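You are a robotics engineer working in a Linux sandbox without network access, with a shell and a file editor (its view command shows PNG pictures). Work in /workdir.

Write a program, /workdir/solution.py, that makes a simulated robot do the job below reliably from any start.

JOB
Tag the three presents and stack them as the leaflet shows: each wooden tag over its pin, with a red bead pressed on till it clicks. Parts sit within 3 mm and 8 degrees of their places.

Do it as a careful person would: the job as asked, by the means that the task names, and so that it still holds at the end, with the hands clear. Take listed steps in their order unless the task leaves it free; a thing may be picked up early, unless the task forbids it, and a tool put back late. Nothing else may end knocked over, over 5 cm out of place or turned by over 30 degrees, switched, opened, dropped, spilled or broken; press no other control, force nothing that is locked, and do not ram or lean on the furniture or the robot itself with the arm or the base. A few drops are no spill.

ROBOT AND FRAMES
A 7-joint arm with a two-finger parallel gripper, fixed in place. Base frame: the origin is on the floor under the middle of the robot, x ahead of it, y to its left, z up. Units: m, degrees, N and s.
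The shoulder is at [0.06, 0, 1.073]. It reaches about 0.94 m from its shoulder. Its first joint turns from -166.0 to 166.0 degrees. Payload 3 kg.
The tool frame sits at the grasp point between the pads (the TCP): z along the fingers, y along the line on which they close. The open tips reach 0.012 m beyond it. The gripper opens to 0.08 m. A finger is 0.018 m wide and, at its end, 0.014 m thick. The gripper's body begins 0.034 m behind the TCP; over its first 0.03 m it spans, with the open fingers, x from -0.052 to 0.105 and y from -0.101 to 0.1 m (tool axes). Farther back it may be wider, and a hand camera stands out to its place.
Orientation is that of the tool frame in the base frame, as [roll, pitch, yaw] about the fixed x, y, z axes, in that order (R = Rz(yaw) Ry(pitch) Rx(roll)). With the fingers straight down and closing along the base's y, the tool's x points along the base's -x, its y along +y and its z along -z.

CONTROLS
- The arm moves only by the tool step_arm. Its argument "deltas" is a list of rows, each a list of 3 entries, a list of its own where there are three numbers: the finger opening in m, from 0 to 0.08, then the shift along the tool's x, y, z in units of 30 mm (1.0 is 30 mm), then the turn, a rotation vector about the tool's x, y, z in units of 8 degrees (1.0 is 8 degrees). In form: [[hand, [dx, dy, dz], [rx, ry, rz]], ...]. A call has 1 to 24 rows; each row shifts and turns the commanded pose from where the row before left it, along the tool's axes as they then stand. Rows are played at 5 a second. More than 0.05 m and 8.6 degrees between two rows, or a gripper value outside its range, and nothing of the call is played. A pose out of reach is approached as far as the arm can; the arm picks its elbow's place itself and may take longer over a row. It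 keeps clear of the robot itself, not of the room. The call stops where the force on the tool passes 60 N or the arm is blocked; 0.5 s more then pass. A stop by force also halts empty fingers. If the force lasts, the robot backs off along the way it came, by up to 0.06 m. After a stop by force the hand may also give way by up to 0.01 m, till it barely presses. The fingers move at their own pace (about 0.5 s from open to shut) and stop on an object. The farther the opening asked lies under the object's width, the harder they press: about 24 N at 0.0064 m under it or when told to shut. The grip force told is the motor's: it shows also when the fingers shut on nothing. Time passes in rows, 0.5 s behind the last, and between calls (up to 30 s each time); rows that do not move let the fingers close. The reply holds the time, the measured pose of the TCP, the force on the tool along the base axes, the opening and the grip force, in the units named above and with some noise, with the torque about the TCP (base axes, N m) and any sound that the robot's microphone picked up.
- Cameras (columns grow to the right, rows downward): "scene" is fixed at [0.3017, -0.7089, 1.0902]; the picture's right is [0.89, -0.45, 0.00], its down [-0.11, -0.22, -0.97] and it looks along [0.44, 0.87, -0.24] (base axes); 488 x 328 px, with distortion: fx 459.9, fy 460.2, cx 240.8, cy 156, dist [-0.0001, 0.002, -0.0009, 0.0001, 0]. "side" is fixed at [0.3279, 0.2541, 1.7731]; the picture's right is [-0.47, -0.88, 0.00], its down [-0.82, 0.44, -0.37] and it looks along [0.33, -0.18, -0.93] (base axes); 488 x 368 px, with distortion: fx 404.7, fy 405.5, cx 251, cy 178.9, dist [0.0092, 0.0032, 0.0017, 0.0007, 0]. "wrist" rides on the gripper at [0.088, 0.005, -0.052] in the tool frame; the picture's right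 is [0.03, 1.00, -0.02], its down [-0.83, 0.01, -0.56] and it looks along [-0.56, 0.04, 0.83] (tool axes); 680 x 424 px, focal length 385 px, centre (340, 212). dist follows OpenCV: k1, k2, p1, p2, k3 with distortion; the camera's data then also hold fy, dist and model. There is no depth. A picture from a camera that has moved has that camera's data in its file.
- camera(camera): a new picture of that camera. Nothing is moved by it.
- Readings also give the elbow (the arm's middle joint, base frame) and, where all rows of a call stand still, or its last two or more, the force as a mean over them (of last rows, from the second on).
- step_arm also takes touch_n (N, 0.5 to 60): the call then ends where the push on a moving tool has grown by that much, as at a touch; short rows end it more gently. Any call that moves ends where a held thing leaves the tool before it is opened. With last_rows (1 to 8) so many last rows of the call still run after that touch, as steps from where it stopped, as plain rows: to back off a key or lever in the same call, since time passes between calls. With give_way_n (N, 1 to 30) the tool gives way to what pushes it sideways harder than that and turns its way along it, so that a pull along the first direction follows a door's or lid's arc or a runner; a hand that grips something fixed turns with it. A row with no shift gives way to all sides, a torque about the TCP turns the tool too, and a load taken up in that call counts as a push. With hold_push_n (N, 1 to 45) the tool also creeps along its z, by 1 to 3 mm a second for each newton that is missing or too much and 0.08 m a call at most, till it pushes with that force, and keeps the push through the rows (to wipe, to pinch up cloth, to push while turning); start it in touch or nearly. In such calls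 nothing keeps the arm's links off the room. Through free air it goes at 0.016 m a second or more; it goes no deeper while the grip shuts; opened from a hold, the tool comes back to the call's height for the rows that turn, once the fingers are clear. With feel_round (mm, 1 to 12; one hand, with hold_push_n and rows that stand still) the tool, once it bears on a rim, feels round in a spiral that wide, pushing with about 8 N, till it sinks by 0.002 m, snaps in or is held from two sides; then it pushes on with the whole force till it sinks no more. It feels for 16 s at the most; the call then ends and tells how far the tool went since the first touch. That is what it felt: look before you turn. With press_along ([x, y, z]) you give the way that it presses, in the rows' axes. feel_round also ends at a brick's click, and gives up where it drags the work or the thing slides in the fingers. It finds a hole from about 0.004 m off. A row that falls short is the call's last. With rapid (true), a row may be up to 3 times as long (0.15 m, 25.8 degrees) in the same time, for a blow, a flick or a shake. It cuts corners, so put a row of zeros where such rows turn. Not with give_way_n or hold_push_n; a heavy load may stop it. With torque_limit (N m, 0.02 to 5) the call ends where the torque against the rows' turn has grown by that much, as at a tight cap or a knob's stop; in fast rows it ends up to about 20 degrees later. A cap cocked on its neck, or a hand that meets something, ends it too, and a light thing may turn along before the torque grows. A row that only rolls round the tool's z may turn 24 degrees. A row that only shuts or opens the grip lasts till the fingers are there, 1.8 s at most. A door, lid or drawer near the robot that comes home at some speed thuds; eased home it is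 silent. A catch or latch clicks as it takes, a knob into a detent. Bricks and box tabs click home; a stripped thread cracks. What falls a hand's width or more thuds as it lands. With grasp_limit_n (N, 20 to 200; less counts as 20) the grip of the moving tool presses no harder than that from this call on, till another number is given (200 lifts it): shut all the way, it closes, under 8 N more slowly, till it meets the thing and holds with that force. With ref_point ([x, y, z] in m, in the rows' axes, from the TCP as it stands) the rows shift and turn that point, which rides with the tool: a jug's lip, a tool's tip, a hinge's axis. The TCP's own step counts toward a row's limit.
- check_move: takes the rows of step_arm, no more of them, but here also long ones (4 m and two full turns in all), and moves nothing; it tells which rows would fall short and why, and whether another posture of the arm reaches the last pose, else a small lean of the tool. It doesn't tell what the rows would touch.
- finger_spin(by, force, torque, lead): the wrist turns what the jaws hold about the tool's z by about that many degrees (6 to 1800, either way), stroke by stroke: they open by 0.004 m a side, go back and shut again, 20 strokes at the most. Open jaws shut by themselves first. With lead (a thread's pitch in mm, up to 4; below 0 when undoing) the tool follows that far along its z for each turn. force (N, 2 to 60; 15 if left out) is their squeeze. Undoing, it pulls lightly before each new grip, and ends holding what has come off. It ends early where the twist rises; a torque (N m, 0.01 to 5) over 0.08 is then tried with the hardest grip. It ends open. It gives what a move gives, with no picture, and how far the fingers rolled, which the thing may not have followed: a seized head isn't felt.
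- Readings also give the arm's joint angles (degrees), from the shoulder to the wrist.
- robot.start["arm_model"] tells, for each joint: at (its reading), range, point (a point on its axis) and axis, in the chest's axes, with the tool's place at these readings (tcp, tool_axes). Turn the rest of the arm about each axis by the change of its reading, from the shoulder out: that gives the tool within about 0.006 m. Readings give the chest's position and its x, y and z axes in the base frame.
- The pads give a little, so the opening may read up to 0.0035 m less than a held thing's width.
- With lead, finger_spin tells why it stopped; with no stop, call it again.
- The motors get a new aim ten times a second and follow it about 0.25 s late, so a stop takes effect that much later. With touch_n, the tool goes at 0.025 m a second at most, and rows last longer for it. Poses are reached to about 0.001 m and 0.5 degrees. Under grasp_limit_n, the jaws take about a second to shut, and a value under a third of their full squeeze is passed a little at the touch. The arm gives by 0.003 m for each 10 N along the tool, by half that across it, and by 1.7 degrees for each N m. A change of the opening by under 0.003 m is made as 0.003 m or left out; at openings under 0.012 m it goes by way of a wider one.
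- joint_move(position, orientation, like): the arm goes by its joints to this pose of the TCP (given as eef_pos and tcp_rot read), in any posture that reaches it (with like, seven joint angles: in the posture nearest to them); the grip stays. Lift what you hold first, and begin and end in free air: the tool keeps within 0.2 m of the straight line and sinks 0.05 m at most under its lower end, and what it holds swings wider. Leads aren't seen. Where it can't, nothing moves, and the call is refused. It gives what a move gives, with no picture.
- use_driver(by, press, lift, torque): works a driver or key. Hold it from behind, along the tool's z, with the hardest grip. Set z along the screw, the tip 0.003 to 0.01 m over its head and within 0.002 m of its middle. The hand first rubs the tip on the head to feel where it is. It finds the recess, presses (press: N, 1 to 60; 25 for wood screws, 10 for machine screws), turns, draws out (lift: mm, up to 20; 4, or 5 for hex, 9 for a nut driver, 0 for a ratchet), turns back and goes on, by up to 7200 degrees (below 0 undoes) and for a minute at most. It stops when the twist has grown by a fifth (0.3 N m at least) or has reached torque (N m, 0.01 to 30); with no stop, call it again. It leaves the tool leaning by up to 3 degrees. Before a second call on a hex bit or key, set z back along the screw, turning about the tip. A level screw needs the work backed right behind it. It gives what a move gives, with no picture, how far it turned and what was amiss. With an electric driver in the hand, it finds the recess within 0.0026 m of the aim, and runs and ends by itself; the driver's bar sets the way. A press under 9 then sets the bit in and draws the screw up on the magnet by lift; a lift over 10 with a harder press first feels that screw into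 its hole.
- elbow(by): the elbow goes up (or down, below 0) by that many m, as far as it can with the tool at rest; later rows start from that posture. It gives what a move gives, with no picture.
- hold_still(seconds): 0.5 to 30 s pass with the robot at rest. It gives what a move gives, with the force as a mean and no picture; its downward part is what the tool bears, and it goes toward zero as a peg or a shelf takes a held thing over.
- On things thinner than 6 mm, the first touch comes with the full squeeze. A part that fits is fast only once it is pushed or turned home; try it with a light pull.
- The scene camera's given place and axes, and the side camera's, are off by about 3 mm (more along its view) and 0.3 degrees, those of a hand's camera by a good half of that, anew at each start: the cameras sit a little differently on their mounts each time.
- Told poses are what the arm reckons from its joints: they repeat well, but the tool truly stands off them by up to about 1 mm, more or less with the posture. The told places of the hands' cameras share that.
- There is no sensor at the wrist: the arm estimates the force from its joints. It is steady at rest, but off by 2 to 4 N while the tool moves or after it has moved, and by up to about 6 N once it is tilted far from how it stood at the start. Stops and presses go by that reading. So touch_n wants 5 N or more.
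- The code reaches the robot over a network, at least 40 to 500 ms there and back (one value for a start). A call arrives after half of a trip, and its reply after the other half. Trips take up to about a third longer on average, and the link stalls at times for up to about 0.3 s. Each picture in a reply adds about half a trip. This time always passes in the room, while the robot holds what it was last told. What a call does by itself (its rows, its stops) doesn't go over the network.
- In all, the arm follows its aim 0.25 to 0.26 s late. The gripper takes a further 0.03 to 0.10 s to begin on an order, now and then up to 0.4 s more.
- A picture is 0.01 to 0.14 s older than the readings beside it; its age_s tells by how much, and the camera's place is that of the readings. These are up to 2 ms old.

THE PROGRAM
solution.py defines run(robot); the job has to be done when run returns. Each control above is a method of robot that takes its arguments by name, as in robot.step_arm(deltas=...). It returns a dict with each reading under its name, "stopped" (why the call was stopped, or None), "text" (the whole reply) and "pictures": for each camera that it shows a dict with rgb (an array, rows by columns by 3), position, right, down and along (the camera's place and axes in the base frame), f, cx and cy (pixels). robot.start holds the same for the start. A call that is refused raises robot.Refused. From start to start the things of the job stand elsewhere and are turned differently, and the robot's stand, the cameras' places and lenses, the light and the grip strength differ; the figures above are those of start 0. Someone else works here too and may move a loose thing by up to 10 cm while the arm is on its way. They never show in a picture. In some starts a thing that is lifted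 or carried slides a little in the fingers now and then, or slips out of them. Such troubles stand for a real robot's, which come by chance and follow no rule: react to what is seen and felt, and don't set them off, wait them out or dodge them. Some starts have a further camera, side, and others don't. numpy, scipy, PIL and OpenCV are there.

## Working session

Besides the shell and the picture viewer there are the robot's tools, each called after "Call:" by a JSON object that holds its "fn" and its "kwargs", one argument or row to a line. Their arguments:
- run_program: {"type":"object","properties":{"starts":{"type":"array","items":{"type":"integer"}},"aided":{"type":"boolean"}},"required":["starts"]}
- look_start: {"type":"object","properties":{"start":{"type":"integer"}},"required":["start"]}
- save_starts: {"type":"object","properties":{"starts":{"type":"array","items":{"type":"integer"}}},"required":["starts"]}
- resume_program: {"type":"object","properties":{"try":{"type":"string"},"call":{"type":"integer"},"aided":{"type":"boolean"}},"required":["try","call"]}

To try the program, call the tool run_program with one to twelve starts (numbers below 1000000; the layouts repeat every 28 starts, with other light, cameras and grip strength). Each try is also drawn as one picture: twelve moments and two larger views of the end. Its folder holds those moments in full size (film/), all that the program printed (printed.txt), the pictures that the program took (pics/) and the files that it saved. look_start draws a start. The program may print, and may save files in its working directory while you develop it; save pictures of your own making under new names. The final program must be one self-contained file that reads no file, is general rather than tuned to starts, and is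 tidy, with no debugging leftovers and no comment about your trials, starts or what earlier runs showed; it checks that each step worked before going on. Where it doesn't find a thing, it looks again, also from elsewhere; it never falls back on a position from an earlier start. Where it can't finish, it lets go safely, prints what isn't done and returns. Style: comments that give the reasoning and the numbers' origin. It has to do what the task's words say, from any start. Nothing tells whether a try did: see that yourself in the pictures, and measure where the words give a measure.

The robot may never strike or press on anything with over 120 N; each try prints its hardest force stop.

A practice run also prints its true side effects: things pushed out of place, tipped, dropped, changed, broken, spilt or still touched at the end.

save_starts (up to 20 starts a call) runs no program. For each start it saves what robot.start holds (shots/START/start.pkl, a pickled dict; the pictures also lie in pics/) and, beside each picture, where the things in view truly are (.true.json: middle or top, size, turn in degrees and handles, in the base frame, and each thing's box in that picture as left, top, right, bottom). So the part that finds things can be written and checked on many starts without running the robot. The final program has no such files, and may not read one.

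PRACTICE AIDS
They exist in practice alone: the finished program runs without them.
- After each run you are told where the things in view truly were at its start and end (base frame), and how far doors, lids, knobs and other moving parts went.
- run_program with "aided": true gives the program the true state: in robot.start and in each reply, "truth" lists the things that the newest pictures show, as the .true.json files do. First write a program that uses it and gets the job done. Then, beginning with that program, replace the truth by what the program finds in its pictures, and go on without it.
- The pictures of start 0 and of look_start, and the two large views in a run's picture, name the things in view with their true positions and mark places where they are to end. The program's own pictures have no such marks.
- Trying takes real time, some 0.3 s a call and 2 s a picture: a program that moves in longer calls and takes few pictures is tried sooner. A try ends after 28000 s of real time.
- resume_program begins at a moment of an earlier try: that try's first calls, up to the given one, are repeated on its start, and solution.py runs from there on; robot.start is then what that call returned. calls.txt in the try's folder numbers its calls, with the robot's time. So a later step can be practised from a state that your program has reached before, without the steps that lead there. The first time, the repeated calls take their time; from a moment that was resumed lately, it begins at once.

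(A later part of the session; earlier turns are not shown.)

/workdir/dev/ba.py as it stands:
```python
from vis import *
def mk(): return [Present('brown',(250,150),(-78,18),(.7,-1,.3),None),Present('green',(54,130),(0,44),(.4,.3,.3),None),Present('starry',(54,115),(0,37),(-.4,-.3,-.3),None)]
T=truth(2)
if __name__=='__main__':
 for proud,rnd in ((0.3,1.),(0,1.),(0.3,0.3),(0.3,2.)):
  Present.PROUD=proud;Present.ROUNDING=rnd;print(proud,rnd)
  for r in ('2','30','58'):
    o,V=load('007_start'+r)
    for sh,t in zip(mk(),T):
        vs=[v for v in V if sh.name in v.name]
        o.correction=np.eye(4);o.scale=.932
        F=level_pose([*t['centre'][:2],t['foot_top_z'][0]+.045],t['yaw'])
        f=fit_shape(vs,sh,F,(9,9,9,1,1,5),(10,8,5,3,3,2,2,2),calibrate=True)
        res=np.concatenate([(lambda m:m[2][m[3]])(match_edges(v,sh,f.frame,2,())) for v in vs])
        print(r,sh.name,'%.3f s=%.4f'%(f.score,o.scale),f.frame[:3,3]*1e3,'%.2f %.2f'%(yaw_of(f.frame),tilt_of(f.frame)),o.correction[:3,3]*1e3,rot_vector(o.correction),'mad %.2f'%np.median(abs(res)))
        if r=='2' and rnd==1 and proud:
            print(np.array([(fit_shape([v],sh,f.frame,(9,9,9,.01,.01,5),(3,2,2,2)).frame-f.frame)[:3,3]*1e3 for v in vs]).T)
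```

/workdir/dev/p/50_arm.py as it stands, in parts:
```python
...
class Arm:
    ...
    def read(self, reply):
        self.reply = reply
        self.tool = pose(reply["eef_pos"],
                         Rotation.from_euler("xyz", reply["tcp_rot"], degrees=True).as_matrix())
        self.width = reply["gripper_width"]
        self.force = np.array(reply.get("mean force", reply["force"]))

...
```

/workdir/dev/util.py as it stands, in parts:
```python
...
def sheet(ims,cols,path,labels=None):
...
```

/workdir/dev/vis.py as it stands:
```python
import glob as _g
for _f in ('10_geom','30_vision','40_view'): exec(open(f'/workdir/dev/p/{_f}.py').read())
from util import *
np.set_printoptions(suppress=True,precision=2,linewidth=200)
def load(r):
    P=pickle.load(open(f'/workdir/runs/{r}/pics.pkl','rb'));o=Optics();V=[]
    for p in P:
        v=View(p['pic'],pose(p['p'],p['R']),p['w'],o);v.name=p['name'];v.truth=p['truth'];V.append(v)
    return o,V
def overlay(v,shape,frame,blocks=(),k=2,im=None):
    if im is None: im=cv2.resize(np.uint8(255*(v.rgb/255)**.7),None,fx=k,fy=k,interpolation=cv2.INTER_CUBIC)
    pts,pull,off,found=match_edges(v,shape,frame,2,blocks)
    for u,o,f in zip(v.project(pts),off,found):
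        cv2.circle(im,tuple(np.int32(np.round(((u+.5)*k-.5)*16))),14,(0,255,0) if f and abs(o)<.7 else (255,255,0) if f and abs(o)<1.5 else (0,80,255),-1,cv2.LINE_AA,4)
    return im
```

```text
   #7 10.1 step_ n=6  [ 135.7  442.2 1124.7] F [1.5, 0.2, 0.2] w 79.9 0.0 q [98, -20, -16, 131, -6, 68, 7]  
   #8 pic 3
   #9 12.8 step_ n=9  [430.2 348.7 983.9] F [0.4, -0.1, -0.1] w 79.9 0.1 q [78, 0, -35, 132, 0, 48, 1]  
   #10 pic 4
   #11 16.2 step_ n=12  [481.3 402.2 898.5] F [1.5, 0.1, -0.2] w 79.9 0.0 q [82, 25, -40, 119, 23, 44, 66]  
   #12 pic 5
   #13 21.1 step_ n=20  [476.1 401.5 917. ] F [0.8, -0.9, 0.3] w 79.9 0.0 q [69, 23, -23, 112, -7, 58, -50]  
   #14 pic 6
   #15 25.2 step_ n=15  [524.8 391.1 932.3] F [1.4, 0.8, -0.3] w 79.9 0.1 q [45, 20, -5, 114, 2, 47, -163]  
   #16 pic 7
   #17 30.2 step_ n=20  [300.1 433.4 940.8] F [1.6, -0.1, 0.0] w 79.9 0.1 q [66, 2, -5, 137, 0, 41, 1]  
   #18 pic 8
   #19 32.2 step_ n=5  [400.4 556.2 939.7] F [0.3, -1.0, 1.3] w 79.9 0.0 q [67, 26, -9, 102, 5, 52, -3]  
   #20 pic 9
   #21 35.9 step_ n=14  [795.1 178.4 921.8] F [0.7, 0.2, 0.4] w 79.9 0.0 q [28, 50, -22, 68, 18, 65, -7]  
   #22 pic 10
   #23 37.5 step_ n=3  [729.4 231.6 922.1] F [1.2, -0.6, -0.2] w 79.9 0.0 q [37, 39, -23, 87, 17, 58, -8]  
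   #24 pic 11
   #25 39.3 step_ n=3  [665.3 274.4 922.4] F [0.8, -0.2, 0.3] w 79.9 0.2 q [43, 31, -22, 100, 14, 52, -8]  
   #26 pic 12
   #27 41.0 step_ n=4  [617.2 179.5 919.9] F [0.5, -0.8, 0.0] w 79.9 0.1 q [44, 20, -27, 119, 13, 44, -8]  
   #28 pic 13
   #29 43.0 step_ n=5  [746.1 109.8 919.9] F [0.5, 0.5, 0.1] w 79.9 0.0 q [30, 38, -26, 91, 19, 56, -10]  
   #30 pic 14
   #31 45.3 step_ n=6  [718.5 296.3 919.5] F [2.3, 0.4, 0.0] w 79.9 0.0 q [40, 42, -21, 82, 16, 59, -7]  
   #32 pic 15
   #33 49.7 step_ n=17  [106.6 646.1 950.2] F [1.4, 0.2, 0.1] w 79.9 0.0 q [85, 24, 1, 103, 0, 53, 1]  
   #34 pic 16

start 136: the program ran to its end; ended at 49 s after 34 calls; force stops 0; side effects: none; picture: runs/012_start136/film.png
truly, at the start (base frame, m): big brown present middle [0.515, 0.439, 0.767], turned -96.0 degrees; slim green present middle [0.451, 0.63, 0.767], turned 138.0 degrees; starry present middle [0.31, 0.637, 0.767], turned -36.0 degrees; reindeer tag middle [0.816, 0.234, 0.749], turned 143.0 degrees; nutcracker tag middle [0.76, 0.297, 0.749], turned -54.0 degrees; candy cane tag middle [0.717, 0.345, 0.749], turned 115.0 degrees; red bead middle [0.652, 0.217, 0.748], turned 155.0 degrees; red bead middle [0.842, 0.172, 0.739], turned 25.0 degrees; red bead middle [0.804, 0.145, 0.739], turned 8.0 degrees; tagging board middle [0.567, 0.439, 0.74], turned -50.0 degrees; tumbler middle [0.833, 0.018, 0.778], turned 16.0 degrees
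truly, at the end (base frame, m): big brown present middle [0.515, 0.439, 0.767], turned -96.0 degrees; slim green present middle [0.451, 0.63, 0.767], turned 138.0 degrees; starry present middle [0.31, 0.637, 0.767], turned -36.0 degrees; reindeer tag middle [0.816, 0.234, 0.749], turned 143.0 degrees; nutcracker tag middle [0.76, 0.297, 0.749], turned -54.0 degrees; candy cane tag middle [0.717, 0.345, 0.749], turned 115.0 degrees; red bead middle [0.652, 0.217, 0.748], turned 155.0 degrees; red bead middle [0.842, 0.172, 0.739], turned 25.0 degrees; red bead middle [0.804, 0.145, 0.739], turned 8.0 degrees; tumbler middle [0.833, 0.018, 0.778], turned 16.0 degrees; brass candle cup middle [1.005, 0.138, 0.756], turned -50.0 degrees; brass candle cup middle [1.062, 0.071, 0.756], turned -50.0 degrees; brass candle cup middle [1.061, 0.185, 0.756], turned -50.0 degrees; brass candle cup middle [1.118, 0.118, 0.756], turned -50.0 degrees; beeswax candle middle [1.106, 0.3, 0.785], turned -50.0 degrees; beeswax candle middle [1.14, 0.259, 0.785], turned -50.0 degrees
   #1 1.8 step_ n=6  [ 533.1   60.1 1143.6] F [0.0, -0.4, -0.9] w 79.9 0.0 q [15, -15, -7, 124, -2, 71, 1]  
   #2 pic 0
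   #3 4.2 step_ n=6  [ 468.3  248.4 1143.9] F [-0.6, -1.9, 1.6] w 79.9 0.0 q [26, -15, 5, 124, 1, 71, -1]  
   #4 pic 1
   #5 6.4 step_ n=6  [ 332.   392.9 1143.9] F [0.4, -1.1, 0.8] w 79.9 0.1 q [37, -15, 16, 124, 4, 71, -4]  
   #6 pic 2
   #7 8.6 step_ n=6  [ 149.1  469.5 1143.4] F [0.2, -0.6, 0.0] w 79.9 0.0 q [48, -17, 28, 124, 8, 71, -7]  
   #8 pic 3
   #9 11.7 step_ n=10  [480.1 401.6 982.6] F [-0.7, -1.6, -0.1] w 79.9 0.0 q [30, 12, 14, 118, -3, 51, 2]  
   #10 pic 4
   #11 15.2 step_ n=12  [509.3 442.2 893.8] F [-0.8, -0.1, -0.1] w 79.9 0.1 q [45, 27, 0, 109, 0, 44, 81]  
   #12 pic 5
   #13 20.2 step_ n=20  [509.4 468.2 909.1] F [0.0, -1.7, 0.4] w 79.9 0.1 q [35, 35, 18, 93, -26, 68, -40]  
   #14 pic 6
   #15 24.2 step_ n=15  [537.1 450.2 929.3] F [-1.0, -1.4, 0.6] w 79.9 0.1 q [9, 34, 40, 101, -26, 54, -145]  
   #16 pic 7
   #17 29.4 step_ n=21  [437.7 604.8 937. ] F [-0.5, -0.8, 1.4] w 79.9 0.1 q [46, 38, 16, 85, -11, 59, 6]  
   #18 pic 8
   #19 31.6 step_ n=5  [301.2 609.8 937.3] F [-0.3, -1.9, 0.1] w 79.9 0.0 q [50, 28, 21, 102, -12, 52, 8]  
   #20 pic 9
   #21 35.8 step_ n=15  [787.1 223.4 918.9] F [-1.4, -0.2, 0.6] w 79.9 0.1 q [16, 49, 1, 67, -1, 64, 1]  
   #22 pic 10
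   #23 37.5 step_ n=3  [734.5 284.1 919.2] F [-0.3, -1.2, 0.5] w 79.9 0.1 q [20, 42, 3, 79, -3, 59, 1]  
   #24 pic 11
   #25 39.9 step_ n=3  [693.9 329.4 919.4] F [-0.3, -0.9, -0.3] w 79.9 0.0 q [24, 38, 5, 85, -4, 57, 2]  
   #26 pic 12
   #27 42.9 step_ n=5  [626.2 206.1 918.3] F [0.2, -0.7, 0.3] w 79.9 0.1 q [17, 20, 3, 115, -1, 45, 1]  
   #28 pic 13
   #29 45.1 step_ n=6  [803.1 162.  908.6] F [-0.1, 0.4, -0.1] w 79.9 0.1 q [13, 49, -2, 68, 1, 63, -1]  
   #30 pic 14
   #31 46.6 step_ n=2  [776.  138.  909.5] F [-0.4, -0.5, 0.3] w 79.9 0.0 q [13, 42, -2, 80, 2, 58, -1]  
   #32 pic 15
   #33 48.5 step_ n=4  [804.9  16.1 948.5] F [0.4, -1.5, -1.3] w 79.9 0.0 q [5, 43, -5, 73, 4, 64, -2]  
   #34 pic 16

start 137: the program ran to its end; ended at 48 s after 32 calls; force stops 0; side effects: none; picture: runs/012_start137/film.png
truly, at the start (base frame, m): big brown present middle [0.801, 0.129, 0.781], turned 8.0 degrees; slim green present middle [0.701, 0.428, 0.781], turned -67.0 degrees; starry present middle [0.8, 0.493, 0.779], turned -155.0 degrees; reindeer tag middle [0.833, -0.205, 0.762], turned 115.0 degrees; nutcracker tag middle [0.821, -0.124, 0.762], turned 91.0 degrees; candy cane tag middle [0.819, -0.048, 0.762], turned 103.0 degrees; red bead middle [0.722, -0.268, 0.752], turned -127.0 degrees; red bead middle [0.669, -0.099, 0.761], turned 68.0 degrees; red bead middle [0.677, -0.039, 0.761], turned -164.0 degrees; tagging board middle [0.752, 0.111, 0.753], turned -87.0 degrees
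truly, at the end (base frame, m): big brown present middle [0.801, 0.129, 0.781], turned 8.0 degrees; slim green present middle [0.701, 0.428, 0.781], turned -67.0 degrees; starry present middle [0.8, 0.493, 0.779], turned -155.0 degrees; reindeer tag middle [0.833, -0.205, 0.762], turned 115.0 degrees; nutcracker tag middle [0.821, -0.124, 0.762], turned 91.0 degrees; candy cane tag middle [0.819, -0.048, 0.762], turned 103.0 degrees; red bead middle [0.722, -0.268, 0.752], turned -127.0 degrees; red bead middle [0.669, -0.099, 0.761], turned 68.0 degrees; red bead middle [0.677, -0.039, 0.761], turned -164.0 degrees; tagging board middle [0.752, 0.111, 0.753], turned -87.0 degrees; tagging leaflet middle [1.054, 0.158, 0.877], turned -92.0 degrees
   #1 2.6 step_ n=10  [ 510.2 -183.9 1146.9] F [-0.6, 0.2, 0.9] w 80.1 0.1 q [2, -14, -22, 122, -6, 72, 9]  
   #2 pic 0
   #3 5.0 step_ n=6  [ 546.3   15.6 1147.2] F [0.0, -0.5, 0.2] w 80.1 0.1 q [13, -13, -10, 122, -3, 71, 6]  
   #4 pic 1
   #5 7.2 step_ n=6  [ 498.1  212.3 1147.3] F [-1.0, 0.1, 0.7] w 80.1 0.0 q [27, -13, -1, 122, 0, 72, 4]  
   #6 pic 2
   #7 9.4 step_ n=6  [ 373.   371.4 1147.5] F [-0.2, -0.3, 0.2] w 80.1 0.1 q [37, -14, 11, 122, 3, 71, 2]  
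   #8 pic 3
   #9 12.9 step_ n=12  [750.6 141.8 998.8] F [-2.0, 0.5, 0.1] w 80.1 0.1 q [18, 32, -8, 84, 4, 64, -1]  
   #10 pic 4
   #11 16.3 step_ n=12  [806.8 136.7 908.9] F [-1.1, 0.4, 0.1] w 80.1 0.0 q [22, 51, -18, 68, 16, 64, 73]  
   #12 pic 5
   #13 21.4 step_ n=20  [796.9 165.3 923.5] F [-0.7, -1.4, 0.5] w 80.1 0.1 q [17, 59, -2, 46, -13, 85, -52]  
   #14 pic 6
   #15 25.4 step_ n=15  [813.1 107.5 945. ] F [-1.0, 0.1, 0.1] w 80.1 0.0 q [-4, 49, 20, 66, -16, 68, -155]  
   #16 pic 7
   #17 30.4 step_ n=20  [669.4 429.3 953.3] F [-0.1, -1.1, 0.3] w 80.1 0.1 q [34, 42, 1, 73, -1, 64, 2]  
   #18 pic 8
   #19 31.8 step_ n=2  [683.3 435.  951.5] F [-3.0, 0.8, 0.2] w 80.1 0.1 q [34, 46, 1, 66, -1, 67, 2]  
   #20 pic 9
   #21 36.0 step_ n=15  [ 798.2 -177.8  935.7] F [-0.2, 0.4, -0.2] w 80.1 0.1 q [-4, 48, -14, 67, 12, 66, -4]  
   #22 pic 10
   #23 37.7 step_ n=3  [ 798.  -101.5  934.9] F [-1.0, -1.8, 0.6] w 80.1 0.1 q [1, 44, -13, 74, 10, 63, -4]  
   #24 pic 11
   #25 40.1 step_ n=3  [793.8 -27.8 934.5] F [-1.6, -0.4, 0.9] w 80.1 0.1 q [6, 42, -11, 78, 8, 61, -3]  
   #26 pic 12
   #27 42.7 step_ n=7  [ 703.9 -240.8  924.4] F [-0.3, 0.4, 0.4] w 80.1 0.0 q [-5, 34, -19, 93, 13, 54, -6]  
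   #28 pic 13
   #29 45.5 step_ n=5  [646.  -76.5 933.6] F [-0.5, -1.2, 0.8] w 80.1 0.0 q [7, 18, -15, 117, 7, 46, -3]  
   #30 pic 14
   #31 47.1 step_ n=3  [652.1 -19.4 934. ] F [-2.0, -1.0, 0.2] w 80.1 0.1 q [10, 18, -13, 117, 5, 46, -2]  
   #32 pic 15
```

```bash
cd /workdir/dev; python - <<'E'
s=open('dbg0.py').read()
s=s.replace("PICS=[]\n","PICS=[]\nLOG=open('log.txt','w',buffering=1)\ndef log(*a): print(*a,file=LOG)\n").replace("                print(f","                log(f")
open('dbg0.py','w').write(s)
E
cat > t7.py <<'E'
from ba import *
ims=[]
for r in (117,118,132,136):
    o,V=load('012_start%d'%r)
    ims+=[cv2.resize(V[i].rgb[::-1,::-1],None,fx=.74,fy=.74,interpolation=cv2.INTER_AREA) for i in (3,2,1,0)]
sheet(ims,4,'../v/a.png')
E
python t7.py
```

```text
(no output)
```

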